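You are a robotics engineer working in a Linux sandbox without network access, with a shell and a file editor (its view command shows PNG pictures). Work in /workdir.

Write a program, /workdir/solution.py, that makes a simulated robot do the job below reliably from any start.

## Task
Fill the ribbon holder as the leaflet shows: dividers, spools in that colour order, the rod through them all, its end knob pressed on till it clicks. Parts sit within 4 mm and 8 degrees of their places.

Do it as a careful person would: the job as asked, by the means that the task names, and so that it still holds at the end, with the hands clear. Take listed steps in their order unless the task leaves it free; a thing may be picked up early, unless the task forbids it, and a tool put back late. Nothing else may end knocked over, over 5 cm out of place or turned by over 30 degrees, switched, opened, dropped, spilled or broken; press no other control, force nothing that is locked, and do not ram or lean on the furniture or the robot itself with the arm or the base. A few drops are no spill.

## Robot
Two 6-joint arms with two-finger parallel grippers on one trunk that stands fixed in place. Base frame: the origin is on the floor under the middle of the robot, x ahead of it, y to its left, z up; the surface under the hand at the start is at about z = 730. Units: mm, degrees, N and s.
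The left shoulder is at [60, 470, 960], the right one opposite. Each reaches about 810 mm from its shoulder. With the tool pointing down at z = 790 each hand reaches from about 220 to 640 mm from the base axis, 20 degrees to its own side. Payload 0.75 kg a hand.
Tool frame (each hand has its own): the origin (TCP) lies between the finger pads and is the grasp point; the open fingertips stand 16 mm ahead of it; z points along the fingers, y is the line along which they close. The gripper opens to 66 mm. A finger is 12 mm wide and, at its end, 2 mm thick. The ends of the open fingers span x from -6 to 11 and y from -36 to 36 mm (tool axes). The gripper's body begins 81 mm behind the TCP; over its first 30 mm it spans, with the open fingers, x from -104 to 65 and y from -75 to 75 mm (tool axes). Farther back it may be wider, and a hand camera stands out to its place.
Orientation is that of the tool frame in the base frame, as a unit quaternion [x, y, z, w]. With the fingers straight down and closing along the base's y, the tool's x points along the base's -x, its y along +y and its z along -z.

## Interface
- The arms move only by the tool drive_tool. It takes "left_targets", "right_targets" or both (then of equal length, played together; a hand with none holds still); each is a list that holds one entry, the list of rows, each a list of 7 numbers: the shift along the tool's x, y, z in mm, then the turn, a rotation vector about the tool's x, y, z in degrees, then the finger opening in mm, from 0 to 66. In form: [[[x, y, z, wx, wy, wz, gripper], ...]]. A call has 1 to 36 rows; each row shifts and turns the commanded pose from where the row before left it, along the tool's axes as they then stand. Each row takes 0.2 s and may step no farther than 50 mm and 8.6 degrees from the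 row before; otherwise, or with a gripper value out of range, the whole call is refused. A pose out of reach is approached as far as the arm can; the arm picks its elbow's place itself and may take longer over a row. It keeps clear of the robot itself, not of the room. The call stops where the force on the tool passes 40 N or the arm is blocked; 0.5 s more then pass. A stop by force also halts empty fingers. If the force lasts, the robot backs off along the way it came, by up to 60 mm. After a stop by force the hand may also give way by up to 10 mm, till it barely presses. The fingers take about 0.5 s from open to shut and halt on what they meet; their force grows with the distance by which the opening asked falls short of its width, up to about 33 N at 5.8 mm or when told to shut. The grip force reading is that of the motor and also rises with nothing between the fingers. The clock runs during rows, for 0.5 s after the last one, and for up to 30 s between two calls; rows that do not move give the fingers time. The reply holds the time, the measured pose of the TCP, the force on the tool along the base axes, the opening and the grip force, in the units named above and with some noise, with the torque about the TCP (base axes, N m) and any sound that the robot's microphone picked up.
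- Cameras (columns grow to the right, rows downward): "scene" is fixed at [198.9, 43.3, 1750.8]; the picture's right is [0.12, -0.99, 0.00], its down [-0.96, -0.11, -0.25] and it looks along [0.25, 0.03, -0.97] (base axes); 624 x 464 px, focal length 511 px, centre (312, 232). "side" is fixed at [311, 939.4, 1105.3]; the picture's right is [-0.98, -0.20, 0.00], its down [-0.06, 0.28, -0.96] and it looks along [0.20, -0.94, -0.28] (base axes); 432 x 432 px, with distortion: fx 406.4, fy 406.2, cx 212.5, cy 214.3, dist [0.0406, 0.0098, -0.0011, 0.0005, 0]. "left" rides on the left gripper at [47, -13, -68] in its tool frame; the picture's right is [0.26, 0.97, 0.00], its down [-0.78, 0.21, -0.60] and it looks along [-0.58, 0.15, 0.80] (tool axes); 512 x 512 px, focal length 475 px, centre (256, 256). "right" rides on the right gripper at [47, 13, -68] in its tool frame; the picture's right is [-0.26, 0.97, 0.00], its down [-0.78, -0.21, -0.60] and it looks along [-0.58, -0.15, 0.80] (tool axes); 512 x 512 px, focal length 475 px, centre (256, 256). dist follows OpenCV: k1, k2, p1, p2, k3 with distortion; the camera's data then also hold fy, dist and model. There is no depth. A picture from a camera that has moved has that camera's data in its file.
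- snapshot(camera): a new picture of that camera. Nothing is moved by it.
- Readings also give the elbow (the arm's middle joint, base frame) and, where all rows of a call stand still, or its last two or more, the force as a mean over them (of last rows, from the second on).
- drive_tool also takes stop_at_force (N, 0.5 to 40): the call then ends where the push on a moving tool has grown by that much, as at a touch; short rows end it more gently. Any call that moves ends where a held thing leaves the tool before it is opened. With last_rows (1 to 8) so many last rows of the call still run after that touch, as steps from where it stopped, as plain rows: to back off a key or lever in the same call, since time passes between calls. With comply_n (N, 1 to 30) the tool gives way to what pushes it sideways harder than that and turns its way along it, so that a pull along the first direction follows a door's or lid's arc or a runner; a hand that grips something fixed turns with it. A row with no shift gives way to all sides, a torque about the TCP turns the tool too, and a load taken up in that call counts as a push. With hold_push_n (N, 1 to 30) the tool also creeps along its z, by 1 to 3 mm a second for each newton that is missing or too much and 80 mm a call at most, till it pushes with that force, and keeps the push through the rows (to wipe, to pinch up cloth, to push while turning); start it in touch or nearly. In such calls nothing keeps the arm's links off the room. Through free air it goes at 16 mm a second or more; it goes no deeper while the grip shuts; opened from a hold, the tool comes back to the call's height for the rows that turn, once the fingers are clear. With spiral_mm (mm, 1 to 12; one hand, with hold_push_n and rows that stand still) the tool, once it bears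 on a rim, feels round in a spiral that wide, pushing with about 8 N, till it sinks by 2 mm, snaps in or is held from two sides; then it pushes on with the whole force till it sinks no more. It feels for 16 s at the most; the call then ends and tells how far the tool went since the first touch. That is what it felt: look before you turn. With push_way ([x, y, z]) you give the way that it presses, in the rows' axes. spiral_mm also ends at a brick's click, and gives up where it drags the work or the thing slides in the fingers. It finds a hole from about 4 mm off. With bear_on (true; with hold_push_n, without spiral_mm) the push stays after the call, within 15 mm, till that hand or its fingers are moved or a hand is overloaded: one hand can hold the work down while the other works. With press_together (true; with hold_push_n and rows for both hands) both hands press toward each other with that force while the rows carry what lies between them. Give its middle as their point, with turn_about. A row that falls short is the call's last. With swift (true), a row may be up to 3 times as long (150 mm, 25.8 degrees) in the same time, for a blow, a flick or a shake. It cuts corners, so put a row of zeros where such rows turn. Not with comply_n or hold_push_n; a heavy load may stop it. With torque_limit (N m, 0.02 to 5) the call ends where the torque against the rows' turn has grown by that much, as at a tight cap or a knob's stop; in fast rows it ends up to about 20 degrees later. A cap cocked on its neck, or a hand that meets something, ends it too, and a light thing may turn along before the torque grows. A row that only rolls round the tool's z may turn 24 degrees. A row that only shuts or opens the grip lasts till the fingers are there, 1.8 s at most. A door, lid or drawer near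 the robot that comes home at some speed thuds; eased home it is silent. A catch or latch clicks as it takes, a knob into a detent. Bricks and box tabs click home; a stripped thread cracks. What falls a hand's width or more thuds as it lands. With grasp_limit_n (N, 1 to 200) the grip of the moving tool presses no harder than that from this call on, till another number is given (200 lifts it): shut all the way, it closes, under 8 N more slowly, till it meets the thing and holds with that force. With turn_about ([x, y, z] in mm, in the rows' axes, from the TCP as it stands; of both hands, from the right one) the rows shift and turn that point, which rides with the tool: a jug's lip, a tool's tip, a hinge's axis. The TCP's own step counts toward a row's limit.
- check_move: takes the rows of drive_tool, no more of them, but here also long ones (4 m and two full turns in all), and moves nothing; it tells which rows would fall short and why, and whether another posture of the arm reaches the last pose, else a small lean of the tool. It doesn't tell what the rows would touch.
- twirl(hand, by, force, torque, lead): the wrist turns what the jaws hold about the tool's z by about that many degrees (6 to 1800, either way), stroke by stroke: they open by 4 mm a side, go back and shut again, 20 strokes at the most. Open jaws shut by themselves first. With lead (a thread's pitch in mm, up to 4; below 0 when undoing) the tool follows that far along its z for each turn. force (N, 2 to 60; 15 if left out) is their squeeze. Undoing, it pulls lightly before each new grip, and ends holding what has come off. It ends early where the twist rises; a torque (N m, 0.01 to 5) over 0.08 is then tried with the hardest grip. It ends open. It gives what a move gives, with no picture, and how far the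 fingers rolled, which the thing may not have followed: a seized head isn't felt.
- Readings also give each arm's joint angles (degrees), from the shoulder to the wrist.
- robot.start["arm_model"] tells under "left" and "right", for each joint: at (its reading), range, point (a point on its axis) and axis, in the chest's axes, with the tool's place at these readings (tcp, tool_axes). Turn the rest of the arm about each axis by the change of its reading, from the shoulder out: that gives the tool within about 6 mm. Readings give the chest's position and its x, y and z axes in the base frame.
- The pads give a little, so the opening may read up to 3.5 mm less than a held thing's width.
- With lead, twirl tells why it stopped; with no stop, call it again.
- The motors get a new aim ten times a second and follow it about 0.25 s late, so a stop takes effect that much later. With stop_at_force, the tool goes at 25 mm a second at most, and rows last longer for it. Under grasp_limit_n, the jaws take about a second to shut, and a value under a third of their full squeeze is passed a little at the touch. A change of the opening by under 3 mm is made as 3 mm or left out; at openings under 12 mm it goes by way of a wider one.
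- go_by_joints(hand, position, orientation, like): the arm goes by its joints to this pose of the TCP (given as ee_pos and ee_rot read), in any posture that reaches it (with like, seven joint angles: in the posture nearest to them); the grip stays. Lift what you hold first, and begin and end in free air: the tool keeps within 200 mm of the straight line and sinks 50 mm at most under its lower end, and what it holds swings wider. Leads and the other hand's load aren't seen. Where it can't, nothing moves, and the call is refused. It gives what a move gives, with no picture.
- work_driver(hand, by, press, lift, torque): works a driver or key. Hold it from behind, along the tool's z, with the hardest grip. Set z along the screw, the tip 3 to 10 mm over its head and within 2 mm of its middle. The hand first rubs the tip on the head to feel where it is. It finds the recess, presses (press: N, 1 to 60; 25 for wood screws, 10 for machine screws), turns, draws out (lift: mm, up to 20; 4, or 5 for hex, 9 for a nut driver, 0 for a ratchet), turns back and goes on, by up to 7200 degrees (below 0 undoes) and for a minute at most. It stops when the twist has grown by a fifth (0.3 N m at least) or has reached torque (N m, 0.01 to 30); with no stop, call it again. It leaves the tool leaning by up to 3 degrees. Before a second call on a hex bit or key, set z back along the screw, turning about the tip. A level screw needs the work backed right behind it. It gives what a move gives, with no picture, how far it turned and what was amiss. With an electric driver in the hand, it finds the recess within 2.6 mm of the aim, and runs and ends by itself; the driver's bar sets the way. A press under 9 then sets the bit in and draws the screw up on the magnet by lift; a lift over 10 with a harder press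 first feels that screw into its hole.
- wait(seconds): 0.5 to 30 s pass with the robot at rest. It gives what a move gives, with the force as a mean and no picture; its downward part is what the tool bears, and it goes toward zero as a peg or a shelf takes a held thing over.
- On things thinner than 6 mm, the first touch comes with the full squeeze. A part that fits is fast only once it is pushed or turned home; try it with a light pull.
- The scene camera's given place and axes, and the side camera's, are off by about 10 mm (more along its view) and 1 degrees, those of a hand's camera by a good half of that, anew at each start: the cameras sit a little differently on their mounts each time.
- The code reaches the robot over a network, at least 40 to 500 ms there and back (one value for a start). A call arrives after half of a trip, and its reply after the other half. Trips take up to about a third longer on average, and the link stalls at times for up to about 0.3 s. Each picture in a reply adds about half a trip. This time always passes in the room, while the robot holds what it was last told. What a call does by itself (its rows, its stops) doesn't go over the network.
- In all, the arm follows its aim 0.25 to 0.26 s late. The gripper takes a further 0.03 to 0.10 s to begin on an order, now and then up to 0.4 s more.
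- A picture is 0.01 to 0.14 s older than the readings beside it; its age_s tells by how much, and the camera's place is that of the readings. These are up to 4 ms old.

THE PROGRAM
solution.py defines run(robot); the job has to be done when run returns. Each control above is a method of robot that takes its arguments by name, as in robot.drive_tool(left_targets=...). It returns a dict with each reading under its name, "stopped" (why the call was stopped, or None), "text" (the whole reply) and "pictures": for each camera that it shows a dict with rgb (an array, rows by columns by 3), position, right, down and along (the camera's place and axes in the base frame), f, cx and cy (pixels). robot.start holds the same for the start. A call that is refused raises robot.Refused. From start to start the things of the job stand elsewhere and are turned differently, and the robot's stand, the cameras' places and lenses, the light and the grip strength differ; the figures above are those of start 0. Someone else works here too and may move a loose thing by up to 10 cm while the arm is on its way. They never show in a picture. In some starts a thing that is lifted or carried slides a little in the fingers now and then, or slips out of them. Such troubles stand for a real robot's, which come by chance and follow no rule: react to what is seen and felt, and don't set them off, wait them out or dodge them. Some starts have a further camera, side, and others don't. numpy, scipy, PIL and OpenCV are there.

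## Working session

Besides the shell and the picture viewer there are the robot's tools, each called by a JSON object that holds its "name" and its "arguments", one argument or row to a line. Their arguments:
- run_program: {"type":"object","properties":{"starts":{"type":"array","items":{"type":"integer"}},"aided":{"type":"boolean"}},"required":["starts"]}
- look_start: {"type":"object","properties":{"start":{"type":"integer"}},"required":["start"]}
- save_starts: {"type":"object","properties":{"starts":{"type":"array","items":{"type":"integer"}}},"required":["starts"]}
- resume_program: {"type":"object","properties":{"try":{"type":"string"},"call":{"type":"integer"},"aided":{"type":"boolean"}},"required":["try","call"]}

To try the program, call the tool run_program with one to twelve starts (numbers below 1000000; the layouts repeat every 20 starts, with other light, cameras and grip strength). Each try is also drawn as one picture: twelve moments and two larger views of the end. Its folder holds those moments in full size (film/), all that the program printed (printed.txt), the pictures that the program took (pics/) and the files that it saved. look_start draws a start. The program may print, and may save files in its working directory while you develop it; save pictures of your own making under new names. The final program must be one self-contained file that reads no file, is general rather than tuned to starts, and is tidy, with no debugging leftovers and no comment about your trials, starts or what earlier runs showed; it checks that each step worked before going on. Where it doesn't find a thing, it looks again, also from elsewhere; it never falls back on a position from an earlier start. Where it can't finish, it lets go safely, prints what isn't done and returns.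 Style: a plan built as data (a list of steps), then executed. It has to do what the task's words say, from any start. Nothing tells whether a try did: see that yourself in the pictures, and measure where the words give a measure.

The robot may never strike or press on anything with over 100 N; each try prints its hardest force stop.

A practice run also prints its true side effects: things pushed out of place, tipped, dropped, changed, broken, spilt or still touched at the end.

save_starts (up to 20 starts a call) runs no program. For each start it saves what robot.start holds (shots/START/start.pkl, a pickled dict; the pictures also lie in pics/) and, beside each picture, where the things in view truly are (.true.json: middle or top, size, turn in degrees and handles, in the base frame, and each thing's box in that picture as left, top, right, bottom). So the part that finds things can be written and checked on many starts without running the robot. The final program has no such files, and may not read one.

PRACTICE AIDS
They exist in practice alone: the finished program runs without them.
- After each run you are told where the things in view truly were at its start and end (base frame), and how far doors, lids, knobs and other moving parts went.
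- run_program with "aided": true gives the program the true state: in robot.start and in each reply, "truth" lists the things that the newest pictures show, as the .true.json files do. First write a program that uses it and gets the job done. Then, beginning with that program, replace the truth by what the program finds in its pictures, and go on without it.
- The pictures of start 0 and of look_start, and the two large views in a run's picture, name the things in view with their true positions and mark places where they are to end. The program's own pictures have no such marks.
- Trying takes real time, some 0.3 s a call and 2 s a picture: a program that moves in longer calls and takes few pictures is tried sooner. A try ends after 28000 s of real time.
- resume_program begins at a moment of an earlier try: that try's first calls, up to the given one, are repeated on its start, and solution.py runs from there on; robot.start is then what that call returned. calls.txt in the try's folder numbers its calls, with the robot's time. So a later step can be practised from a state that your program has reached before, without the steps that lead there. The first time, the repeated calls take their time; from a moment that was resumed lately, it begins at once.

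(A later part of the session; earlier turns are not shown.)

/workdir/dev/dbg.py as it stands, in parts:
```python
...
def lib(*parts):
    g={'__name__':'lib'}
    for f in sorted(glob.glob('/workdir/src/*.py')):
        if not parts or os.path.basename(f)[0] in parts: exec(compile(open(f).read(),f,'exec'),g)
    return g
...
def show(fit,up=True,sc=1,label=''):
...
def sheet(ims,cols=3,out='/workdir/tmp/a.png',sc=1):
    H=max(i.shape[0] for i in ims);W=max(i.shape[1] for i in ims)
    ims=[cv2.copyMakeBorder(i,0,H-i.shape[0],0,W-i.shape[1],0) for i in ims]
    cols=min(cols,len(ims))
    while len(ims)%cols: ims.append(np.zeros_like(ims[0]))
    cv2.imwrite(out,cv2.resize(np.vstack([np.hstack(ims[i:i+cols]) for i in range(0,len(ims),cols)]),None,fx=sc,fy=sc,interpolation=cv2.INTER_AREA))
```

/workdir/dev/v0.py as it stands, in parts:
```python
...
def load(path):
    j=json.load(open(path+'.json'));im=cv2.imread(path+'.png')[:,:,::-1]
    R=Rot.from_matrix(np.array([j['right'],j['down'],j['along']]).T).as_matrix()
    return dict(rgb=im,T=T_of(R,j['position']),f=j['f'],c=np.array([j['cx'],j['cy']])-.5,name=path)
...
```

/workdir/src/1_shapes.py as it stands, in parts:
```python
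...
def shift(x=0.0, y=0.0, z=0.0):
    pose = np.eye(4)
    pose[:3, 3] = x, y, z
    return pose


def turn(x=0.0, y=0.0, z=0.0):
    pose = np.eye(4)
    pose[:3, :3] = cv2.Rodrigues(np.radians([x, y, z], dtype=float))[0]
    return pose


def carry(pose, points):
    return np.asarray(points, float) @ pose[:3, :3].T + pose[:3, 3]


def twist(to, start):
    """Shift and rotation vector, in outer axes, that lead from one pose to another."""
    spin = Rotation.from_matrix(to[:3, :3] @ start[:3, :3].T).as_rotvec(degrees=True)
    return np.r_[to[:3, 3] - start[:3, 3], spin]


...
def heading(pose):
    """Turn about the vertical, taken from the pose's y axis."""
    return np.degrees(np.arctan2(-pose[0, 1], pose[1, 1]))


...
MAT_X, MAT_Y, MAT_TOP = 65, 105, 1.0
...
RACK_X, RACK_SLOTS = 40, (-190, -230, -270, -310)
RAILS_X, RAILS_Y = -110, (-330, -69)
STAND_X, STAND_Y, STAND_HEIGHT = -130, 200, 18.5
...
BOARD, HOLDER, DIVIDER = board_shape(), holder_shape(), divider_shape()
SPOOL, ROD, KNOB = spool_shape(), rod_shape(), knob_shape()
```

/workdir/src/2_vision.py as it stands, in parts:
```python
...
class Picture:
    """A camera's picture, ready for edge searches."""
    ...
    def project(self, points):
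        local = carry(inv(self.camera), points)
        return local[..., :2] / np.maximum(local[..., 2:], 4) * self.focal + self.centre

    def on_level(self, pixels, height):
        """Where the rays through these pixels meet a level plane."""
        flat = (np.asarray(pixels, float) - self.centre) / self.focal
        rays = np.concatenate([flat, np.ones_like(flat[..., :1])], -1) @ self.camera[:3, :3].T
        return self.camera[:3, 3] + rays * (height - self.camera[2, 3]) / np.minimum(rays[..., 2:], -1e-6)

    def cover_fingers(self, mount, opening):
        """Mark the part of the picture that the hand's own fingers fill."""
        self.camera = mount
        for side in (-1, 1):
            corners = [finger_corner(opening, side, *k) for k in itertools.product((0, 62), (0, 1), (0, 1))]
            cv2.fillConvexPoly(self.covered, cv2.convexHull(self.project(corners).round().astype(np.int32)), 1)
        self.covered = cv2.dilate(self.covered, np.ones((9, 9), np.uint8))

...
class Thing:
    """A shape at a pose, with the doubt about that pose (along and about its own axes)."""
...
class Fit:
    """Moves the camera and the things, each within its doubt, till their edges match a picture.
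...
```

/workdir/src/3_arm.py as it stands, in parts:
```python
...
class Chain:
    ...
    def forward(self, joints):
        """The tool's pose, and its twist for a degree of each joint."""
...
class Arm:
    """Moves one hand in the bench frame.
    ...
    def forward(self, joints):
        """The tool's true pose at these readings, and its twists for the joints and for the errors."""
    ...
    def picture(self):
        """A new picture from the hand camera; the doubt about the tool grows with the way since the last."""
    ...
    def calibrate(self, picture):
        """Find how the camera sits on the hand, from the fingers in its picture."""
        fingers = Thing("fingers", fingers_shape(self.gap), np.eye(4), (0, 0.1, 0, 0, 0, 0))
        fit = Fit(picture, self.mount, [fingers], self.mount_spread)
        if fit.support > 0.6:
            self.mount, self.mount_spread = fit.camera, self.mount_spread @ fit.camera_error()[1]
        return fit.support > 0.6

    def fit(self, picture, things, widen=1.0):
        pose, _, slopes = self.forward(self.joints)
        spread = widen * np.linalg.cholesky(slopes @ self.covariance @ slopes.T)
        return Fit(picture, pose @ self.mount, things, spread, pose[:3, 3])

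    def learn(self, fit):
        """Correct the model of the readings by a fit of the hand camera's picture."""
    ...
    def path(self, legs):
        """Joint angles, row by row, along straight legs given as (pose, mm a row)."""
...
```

View /workdir/tmp/a.png

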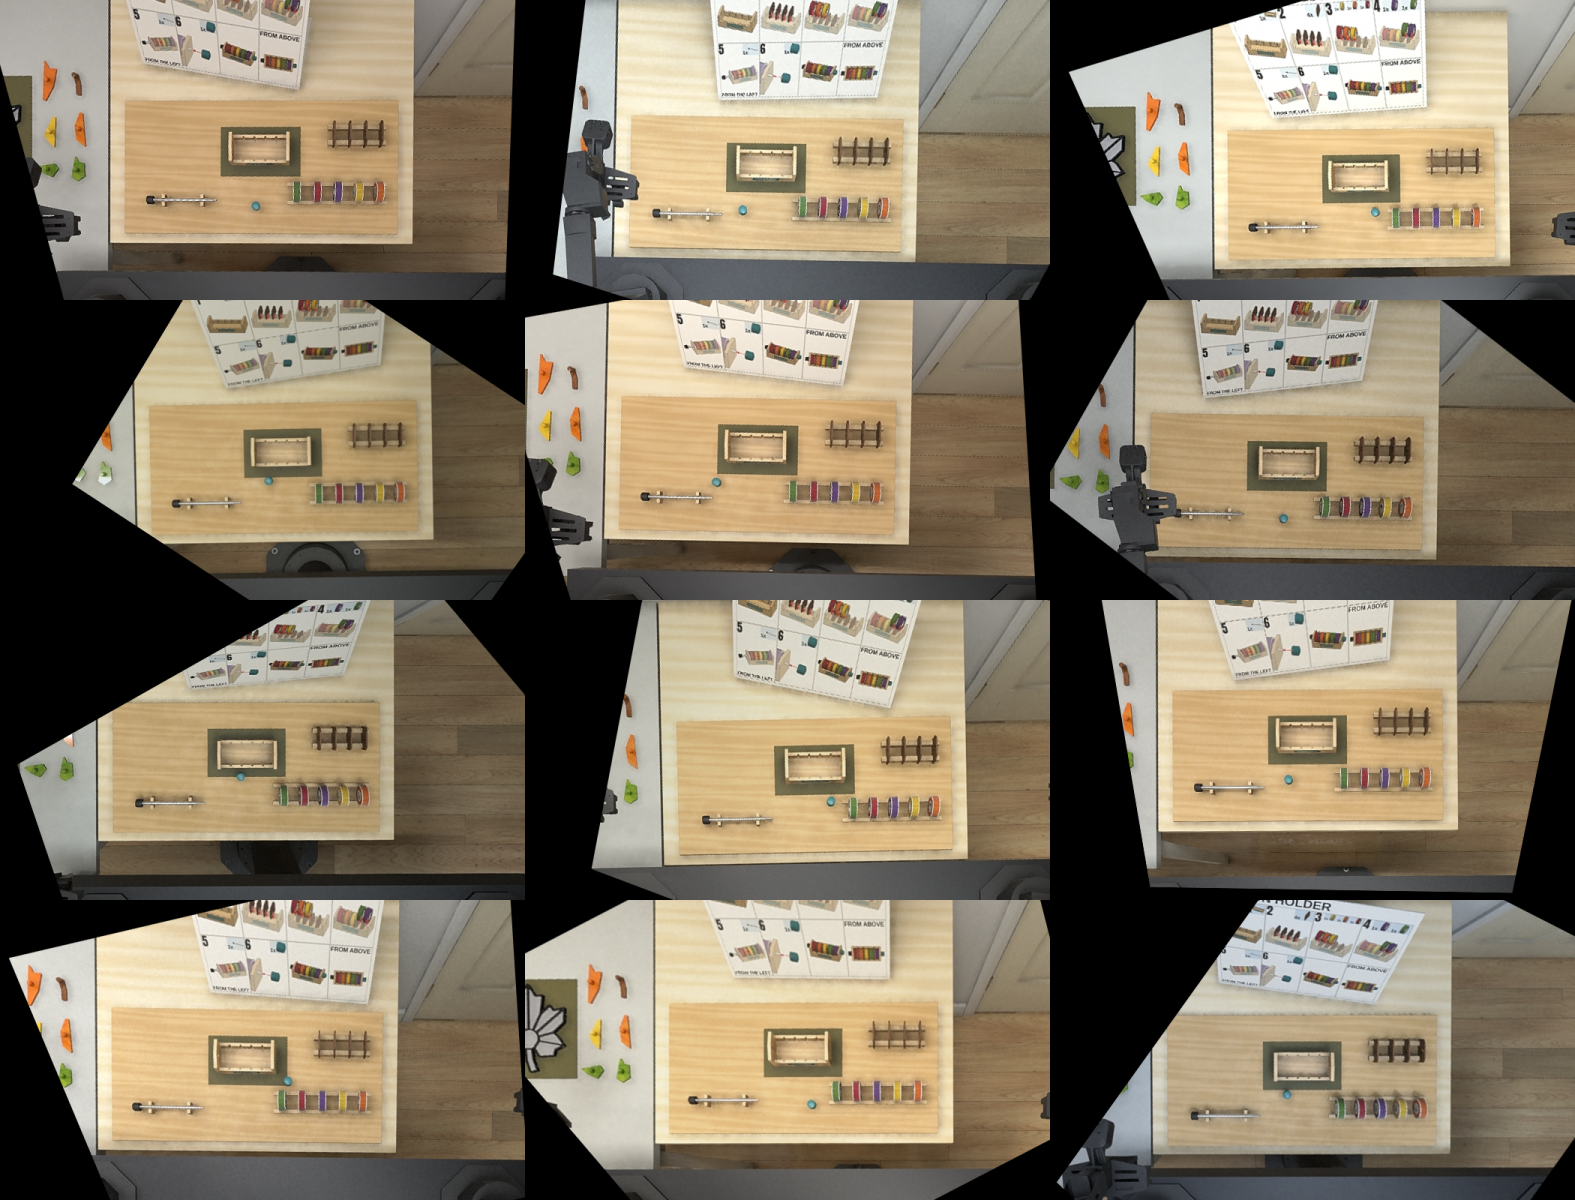

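```bash
cd /workdir && cat > tmp/t.py <<'E'
import sys;sys.path.insert(0,'dev')
from dbg import *
g=lib('1','2','3');globals().update(g)
def find_mat(picture, around, height, span):
    step=4
    axis=np.arange(-span,span+1,step)
    spots=np.stack(np.meshgrid(axis+around[0],axis+around[1],[height],indexing='ij'),-1)[:,:,0]
    top=cv2.remap(cv2.GaussianBlur(np.log(picture.light[...,0]+400),(0,0),1),np.float32(picture.project(spots)),None,cv2.INTER_LINEAR,borderMode=cv2.BORDER_REPLICATE)
    x,y=np.meshgrid(*[np.arange(-140,141,step)]*2,indexing='ij');found=[]
    for angle in range(-90,90,5):
        u,v,_=np.moveaxis(abs(carry(turn(z=-angle),np.stack([x,y,0*x],-1))),-1,0)
        dark=(u<MAT_X)&(v<MAT_Y)&((u>40)|(v>80))
        sc=cv2.matchTemplate(top,np.float32(~dark),cv2.TM_CCOEFF_NORMED)
        i,j=np.unravel_index(sc.argmax(),sc.shape)
        found.append((sc[i,j],angle,spots[i+35,j+35]))
    s,a,p=max(found,key=lambda f:f[0])
    return s,shift(*p)@turn(z=a)
def things():
    T=[Thing('board',BOARD,np.eye(4)),Thing('holder',HOLDER,shift(z=1),(2,2,0,0,0,2))]
    T+=[Thing('d',DIVIDER,shift(RACK_X,y,0),(1,.5,0,2,0,1)) for y in RACK_SLOTS]
    T+=[Thing('s',SPOOL,shift(RAILS_X,-95-52*k,26.6),(1,2,0,0,0,2)) for k in range(5)]
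    T+=[Thing('rod',ROD,shift(STAND_X,275,18.5),(.5,3,.5,.5,0,.5))]
    return T
class R: pass
ims=[];COL=[]
for d in sorted(glob.glob('runs/006*')):
    st,log=pickle.load(open(d+'/log.pkl','rb'))
    sh=[r['pictures']['scene'] for n,k,r in log if n=='snapshot' and k['camera']=='scene'][0]
    p=Picture(sh)
    hx,hy,_=[t for t in st['truth'] if t['name']=='ribbon work board'][0]['centre'];hx+=40
    t0=time.time()
    s,B=find_mat(p,(450,0),739,560)
    f=Fit(p,inv(B)@p.given,things()[:2],np.diag([5,5,15,1,1,2.5]),np.zeros(3))
    px=p.project(np.array([[0,0,0],[0,300,0],[0,-300,0.]]));p.camera=p.given;c,a,b=p.on_level(px,739)
    B2=shift(*c)@turn(z=np.degrees(np.arctan2(*(a-b)[:2]*[-1,1])))
    print(d[-7:],'%.2f'%s,B[:2,3]-[hx,hy],heading(B).round(1),B2[:2,3]-[hx,hy],heading(B2).round(1),'sup %.2f'%f.support,'%.1fs'%(time.time()-t0))
    COL.append((sh,f.camera,st['truth'],hx,hy))
    for side in('left','right'):
        r=R();r.start=st;q=[x for n,k,x in log if n=='snapshot' and k['camera']==side];r.snapshot=lambda camera:q.pop(0)
        Arm.DOUBT[12:18]=[20,20,6,.4,.4,1.2]
        a=Arm(r,side);a.calibrate(Picture(st['pictures'][side]));m0=a.mount
        a.gap=22.;a.calibrate(a.picture());a.base=inv(B2)
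        print('   ',side,'dm',twist(a.mount,m0),end=' ')
        for k in range(2):
            pp=a.picture();pp.cover_fingers(a.mount,66);T0=a.tool
            f=a.fit(pp,things());a.learn(f);print('sup %.2f n%d'%(f.support,len(f.points)),twist(a.tool,T0).round(1),end=' ')
            if k==0:ims.append(show(f,label=d[-7:]+side))
        print('true-read',(twist(shift(hx,hy,739)@a.tool,a.chain.forward(a.joints)[0])).round(1))
pickle.dump(COL,open('tmp/col.pkl','wb'))
sheet(ims,6,sc=.55)
E
python3 tmp/t.py
```

```text
_start0 0.79 [  8. -14.] -0.0 [  5.97 -16.16] 0.1 sup 0.83 0.1s
    left dm [-0.35  0.11 -0.49  0.07  0.33  0.02] sup 0.89 n477 [  3.8 -20.4   0.7   0.9  -2.3   0.2] sup 0.77 n1227 [-2.2  3.2 -1.3 -0.1 -0.4 -0.3] true-read [-1.8 -3.8 -1.3  0.  -2.6 -0.2]
    right dm [-0.26 -0.23 -0.43 -0.11  0.25 -0.1 ] sup 0.81 n888 [  7.1 -24.   -1.7  -2.2   0.9  -0.4] sup 0.78 n1332 [-0.   0.6  0.7 -0.2  0.  -0.2] true-read [ 3.3 -7.4 -0.7 -2.5  0.4 -0.7]
_start1 0.75 [ 18. -16.] -0.0 [ 13.18 -14.2 ] -0.9 sup 0.84 0.1s
    left dm [-0.41  0.25 -0.4   0.15  0.34  0.05] sup 0.94 n513 [  9.1 -18.7   0.5  -0.2  -1.2  -5.1] sup 0.81 n1436 [ 5.6 -0.8 -2.7  0.2  0.2 -0.2] true-read [-7.2 -7.  -2.6 -0.5 -0.7 -4.3]
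    right dm [-0.29 -0.29 -0.43 -0.14  0.28 -0.1 ] sup 0.83 n765 [ 6.2 -7.  -0.4 -0.6 -3.4 -1.2] sup 0.80 n1213 [ 1.  -0.5  0.  -0.  -0.  -0.4] true-read [-2.7  8.1 -1.   0.1 -3.1 -0.1]
start10 0.75 [-14.   4.] -0.0 [-15.53  -1.28] 0.6 sup 0.85 0.2s
    left dm [-0.42  0.37 -0.51  0.18  0.37  0.1 ] sup 0.93 n496 [-22.6  -5.9   0.4  -1.5   0.4   0.7] sup 0.82 n516 [-0.  -1.3 -0.  -0.   0.1  0.1] true-read [-7.2 -4.2  0.3 -1.4  0.6  0.4]
    right dm [-0.26 -0.14 -0.35 -0.08  0.26 -0.04] sup 0.85 n1028 [-17.8  -2.   -1.    1.5   0.1  -4.8] sup 0.84 n641 [-9.1 -3.1 -0.2 -0.1 -0.1 -0.3] true-read [-3.4  0.1 -0.9  1.2  0.6 -5.4]
start11 0.77 [  4. -24.] 5.0 [  2.4  -25.25] 1.2 sup 0.83 0.2s
    left dm [-0.26  0.04 -0.36  0.02  0.28  0.01] sup 0.87 n478 [ -2.5 -23.6  -3.3   0.4  -0.4   2.2] sup 0.81 n866 [ 1.6  3.4 -0.9  0.2 -0.2 -0.3] true-read [-1.5  7.7 -5.   0.5 -0.7  0.6]
    right dm [-0.22 -0.05 -0.29 -0.04  0.21  0.  ] sup 0.84 n897 [  1.  -25.7  -0.9   1.7   0.4  -1.2] sup 0.85 n1125 [-1.1  0.2  0.7  0.1  0.2 -0.5] true-read [-3.9  4.   0.3  1.5  1.  -2.9]
start12 0.76 [16. 12.] -0.0 [11.01  7.94] -0.9 sup 0.82 0.1s
    left dm [-0.2   0.06 -0.27  0.04  0.23  0.01] sup 0.84 n514 [ 7.9  2.4  1.3 -0.1 -2.4 -4.4] sup 0.80 n1291 [ 1.5  0.3 -1.7  0.1 -0.1 -0.2] true-read [-7.  -9.5 -0.2 -0.9 -2.  -3.6]
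    right dm [-0.35 -0.14 -0.25 -0.08  0.29 -0.03] sup 0.79 n1120 [-1.2 10.7 -0.8  3.4  0.6 -6.9] sup 0.81 n1291 [ 3.9 -3.6 -0.5 -0.2  0.5 -0.5] true-read [-3.8  0.2 -1.6  2.9  1.4 -6.7]
start13 0.79 [22. -4.] -0.0 [17.86 -2.99] -0.8 sup 0.83 0.2s
    left dm [-0.4   0.14 -0.42  0.09  0.35  0.02] sup 0.92 n490 [15.3 -6.6  1.6 -0.8 -1.6  1.7] sup 0.82 n1311 [-9.6  3.1  0.1 -0.3 -0.5 -0. ] true-read [-6.8 -6.7  1.5 -1.7 -1.6  2.4]
    right dm [0. 0. 0. 0. 0. 0.] sup 0.81 n1142 [ 8.5 -5.  -1.3  2.1  2.9 -5.9] sup 0.81 n1320 [ 0.5 -1.  -0.1 -0.1  0.1 -0.3] true-read [-4.7 -4.3 -1.1  1.3  2.9 -5.8]
start17 0.78 [ 0. 22.] -0.0 [ 3.93 20.92] -0.1 sup 0.82 0.2s
    left dm [-0.26  0.04 -0.31  0.04  0.24 -0.01] sup 0.81 n514 [-3.9 14.5  0.3 -3.  -0.9 -0.2] sup 0.76 n1188 [ 1.2  0.4 -1.1 -0.2  0.2 -0.3] true-read [-11.2  -6.9  -0.2  -3.2   0.3  -0.5]
    right dm [-0.42 -0.15 -0.31 -0.1   0.34 -0.02] sup 0.84 n926 [-0.4 21.3  0.1  0.  -0.4 -0.1] sup 0.80 n1327 [ 0.8  1.7  0.8 -0.   0.1 -0.3] true-read [-3.6  2.2  0.7  0.1 -0.2 -0.3]
_start3 0.76 [10.  6.] -0.0 [7.9  6.85] 1.2 sup 0.85 0.2s
    left dm [-0.07 -0.21  0.09 -0.14  0.03 -0.05] sup 0.88 n515 [ 1.4 -5.1  0.1 -0.4 -3.4  0. ] sup 0.87 n795 [-1.6  2.5 -0.3 -0.1 -0.1 -0.4] true-read [-8.5 -8.8 -1.  -1.2 -3.  -1.9]
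    right dm [-0.41 -0.44 -0.48 -0.22  0.36 -0.12] sup 0.81 n766 [ 9.1  9.3 -0.2 -0.2 -2.1  0.9] sup 0.89 n825 [-4.  -0.8  0.7 -0.  -0.1 -0.3] true-read [-3.7  8.2  0.1  0.6 -2.  -0.6]
_start4 0.74 [-10.  -6.] -0.0 [-11.98  -8.14] 0.3 sup 0.86 0.1s
    left dm [0. 0. 0. 0. 0. 0.] sup 0.84 n510 [-10.7  -8.2  -4.3   3.7  -2.3  -4.8] sup 0.76 n1278 [ 3.2 -0.7  0.7  0.2 -0.1 -0.1] true-read [ 2.4  0.1 -4.5  2.9 -3.2 -5.1]
    right dm [-0.45 -0.41 -0.47 -0.24  0.37 -0.08] sup 0.85 n775 [-12.6 -16.2  -2.   -1.2   1.8  -1.4] sup 0.83 n1475 [ 0.1 -0.1 -0.3 -0.2  0.  -0.3] true-read [ 1.1 -8.2 -1.9 -1.8  1.4 -2.1]
_start5 0.68 [34. 22.] -0.0 [32.53 17.14] -1.0 sup 0.87 0.1s
    left dm [-0.35  0.27 -0.29  0.15  0.3   0.06] sup 0.87 n556 [29.9  9.6  0.6  0.8 -3.8 -5.6] sup 0.83 n1461 [-0.4  0.3 -0.9  0.  -0.  -0. ] true-read [ -6.5 -12.9  -0.7  -0.4  -3.5  -4.6]
    right dm [-0.25 -0.19 -0.37 -0.09  0.27 -0.07] sup 0.81 n967 [23.3 24.6 -0.8  0.4 -2.1 -0.6] sup 0.83 n1180 [ 0.3 -1.  -0.3  0.  -0.1  0. ] true-read [-6.5  5.5 -1.9  0.8 -1.9  0.6]
_start6 0.68 [ 8. -8.] -0.0 [  2.48 -12.41] 0.4 sup 0.83 0.1s
    left dm [-0.19  0.28 -0.31  0.11  0.21  0.12] sup 0.88 n493 [ 1.1 -8.2 -0.2  0.9  1.5  1.3] sup 0.80 n771 [ 0.4  1.3  0.8 -0.1 -0.  -0.5] true-read [0.6 7.6 0.5 1.1 1.1 0.5]
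    right dm [0. 0. 0. 0. 0. 0.] sup 0.83 n1103 [  0.4 -14.2  -0.2   0.3   1.3  -2.6] sup 0.85 n1016 [-1.3  1.1  1.6  0.1  0.2 -0.5] true-read [-0.9  0.8  1.7  0.   1.3 -3.4]
_start8 0.77 [18.  2.] -0.0 [19.62  6.24] -0.2 sup 0.86 0.1s
    left dm [-0.26  0.44 -0.51  0.19  0.28  0.16] sup 0.91 n471 [12.9  2.9  0.8 -2.2  0.2  1.2] sup 0.82 n1097 [ 0.   1.8 -1.7 -0.1 -0.  -0.4] true-read [-8.1 -2.4 -0.6 -2.1  0.8  0.9]
    right dm [-0.1   0.04 -0.15  0.01  0.12  0.01] sup 0.83 n874 [16.3  5.3 -0.9 -1.1 -0.4  2.4] sup 0.80 n1246 [ 3.9  2.2  0.8 -0.   0.2 -0.1] true-read [-0.4 -0.7 -0.3 -1.  -0.4  2.5]
```

View /workdir/tmp/a.png

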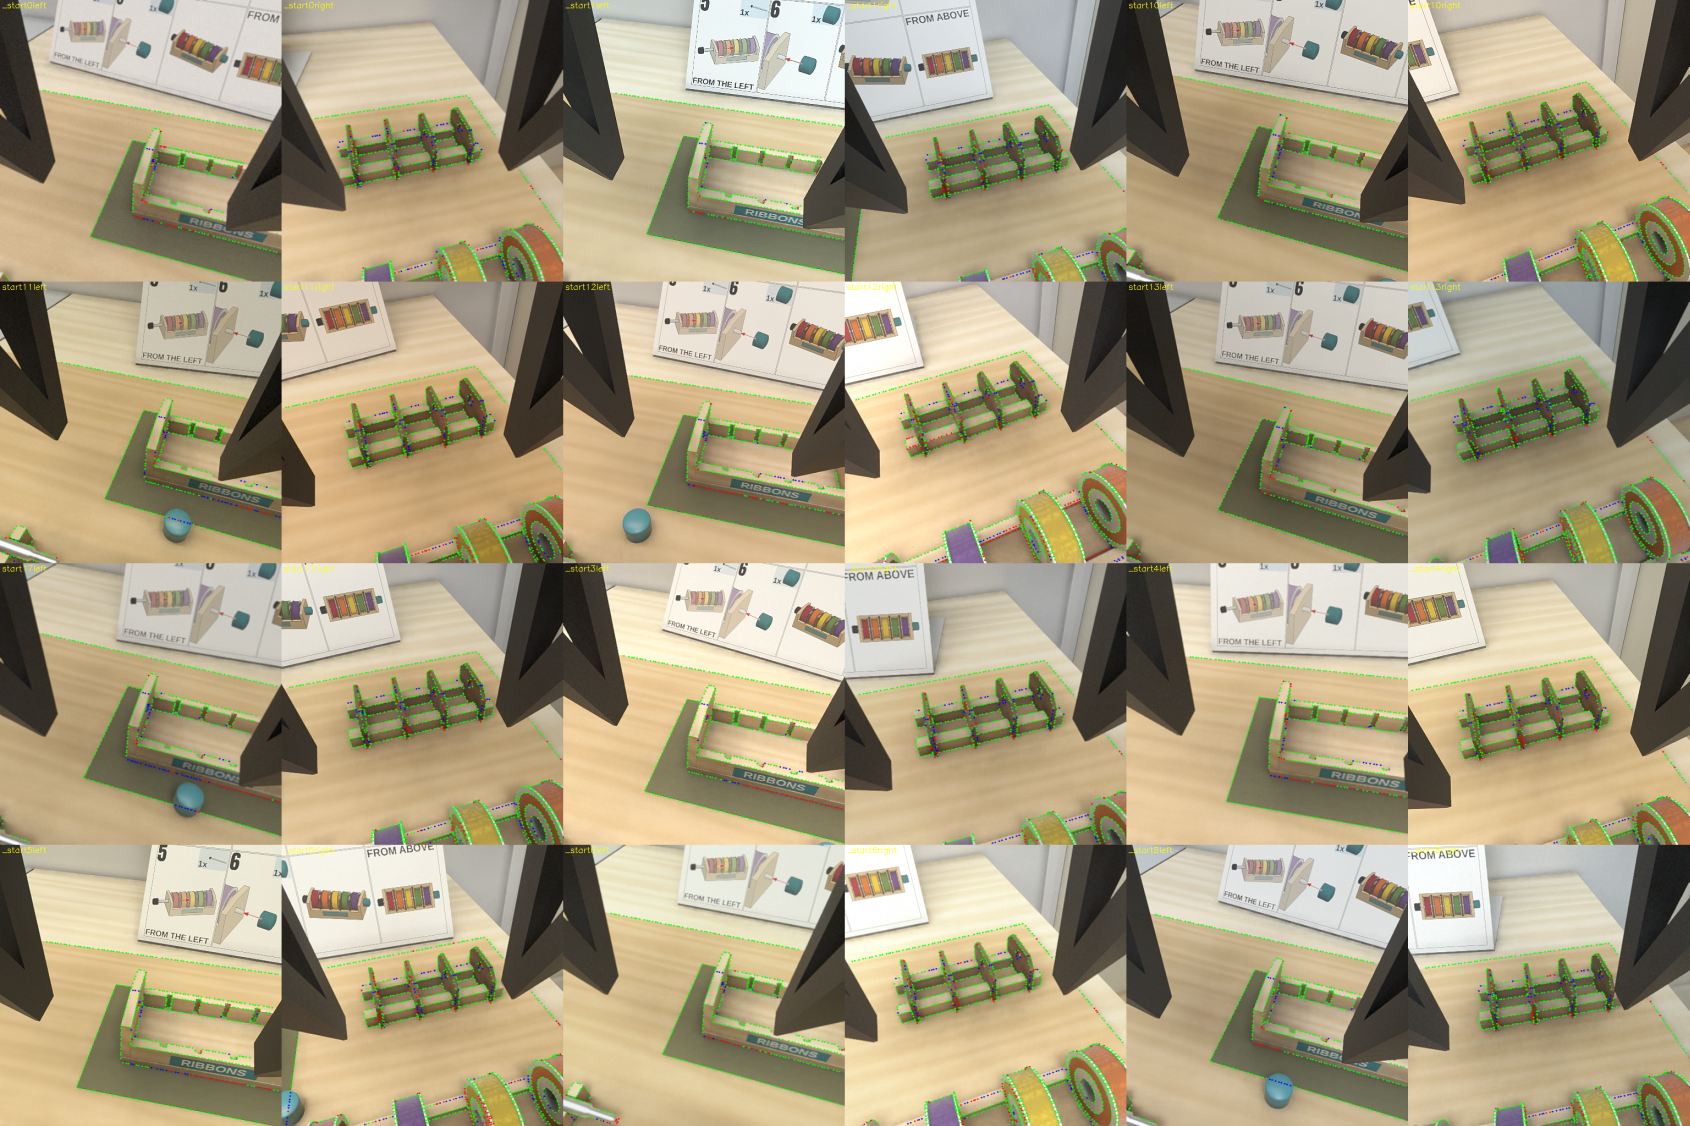

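```bash
cd /workdir && cat > tmp/t2.py <<'E'
import sys;sys.path.insert(0,'dev')
from dbg import *
g=lib('1','2','3');globals().update(g)
COL=pickle.load(open('tmp/col.pkl','rb'))
names=['green','red','purple','yellow','orange','knob','div','head','mat','holder']
out={n:[] for n in names};ims=[]
for sh,cam,truth,hx,hy in COL:
    p=Picture(sh);p.camera=cam
    def col(P):
        px=p.project(np.array(P,float)).reshape(-1,1,2);return np.median(cv2.remap(p.rgb,np.float32(px),None,cv2.INTER_LINEAR)[:,0].astype(float),0)
    wood=col([(x,y,0) for x in range(-200,130,20) for y in range(-350,350,20)])
    k=np.array([t for t in truth if t['name']=='end knob'][0]['centre'])-[hx,hy,739]
    P={n:[(-110+dx,-95-52*i+dy,52) for dx in(-6,0,6) for dy in(-3,0,3)] for i,n in enumerate(names[:5])}
    P['knob']=[k+[dx,dy,9] for dx in(-3,0,3) for dy in(-3,0,3)]
    P['div']=[(40+dx,y,39) for dx in(-10,0,10) for y in RACK_SLOTS];P['head']=[(-130,283,28)];P['mat']=[(x,y,1) for x in(-55,55) for y in(-95,0,95)];P['holder']=[(0,0,9)]
    bal=np.array([210,175,125.])/wood
    for n in names: out[n].append(cv2.cvtColor(np.float32(col(P[n])*bal/255)[None,None],cv2.COLOR_RGB2HSV)[0,0])
    a=p.project(np.array([[0,-200,20.]]))[0].astype(int)
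    ims.append(cv2.resize(np.clip(p.rgb*bal,0,255).astype(np.uint8)[max(a[1]-90,0):a[1]+90,max(a[0]-130,0):a[0]+90,::-1],None,fx=2.5,fy=2.5,interpolation=cv2.INTER_NEAREST))
for n in names: a=np.array(out[n]);print(n,np.median(a,0),a.min(0),a.max(0))
sheet(ims[:6],3)
E
python3 tmp/t2.py
```

```text
green [89.59  0.45  0.48] [84.76  0.43  0.46] [92.02  0.46  0.51]
red [356.97   0.59   0.58] [354.66   0.57   0.56] [357.7    0.62   0.61]
purple [275.08   0.38   0.46] [273.03   0.36   0.44] [280.7    0.41   0.49]
yellow [45.33  0.7   0.77] [43.81  0.65  0.74] [46.74  0.72  0.81]
orange [20.71  0.71  0.72] [19.79  0.67  0.69] [21.87  0.72  0.76]
knob [185.49   0.36   0.65] [179.71   0.29   0.6 ] [188.44   0.42   0.7 ]
div [27.17  0.43  0.48] [24.64  0.34  0.45] [28.97  0.46  0.5 ]
head [43.92  0.05  0.29] [12.22  0.02  0.26] [354.64   0.11   0.31]
mat [50.79  0.32  0.42] [47.19  0.29  0.4 ] [53.3   0.35  0.43]
holder [35.6   0.34  0.88] [33.01  0.33  0.83] [37.32  0.34  0.93]
```

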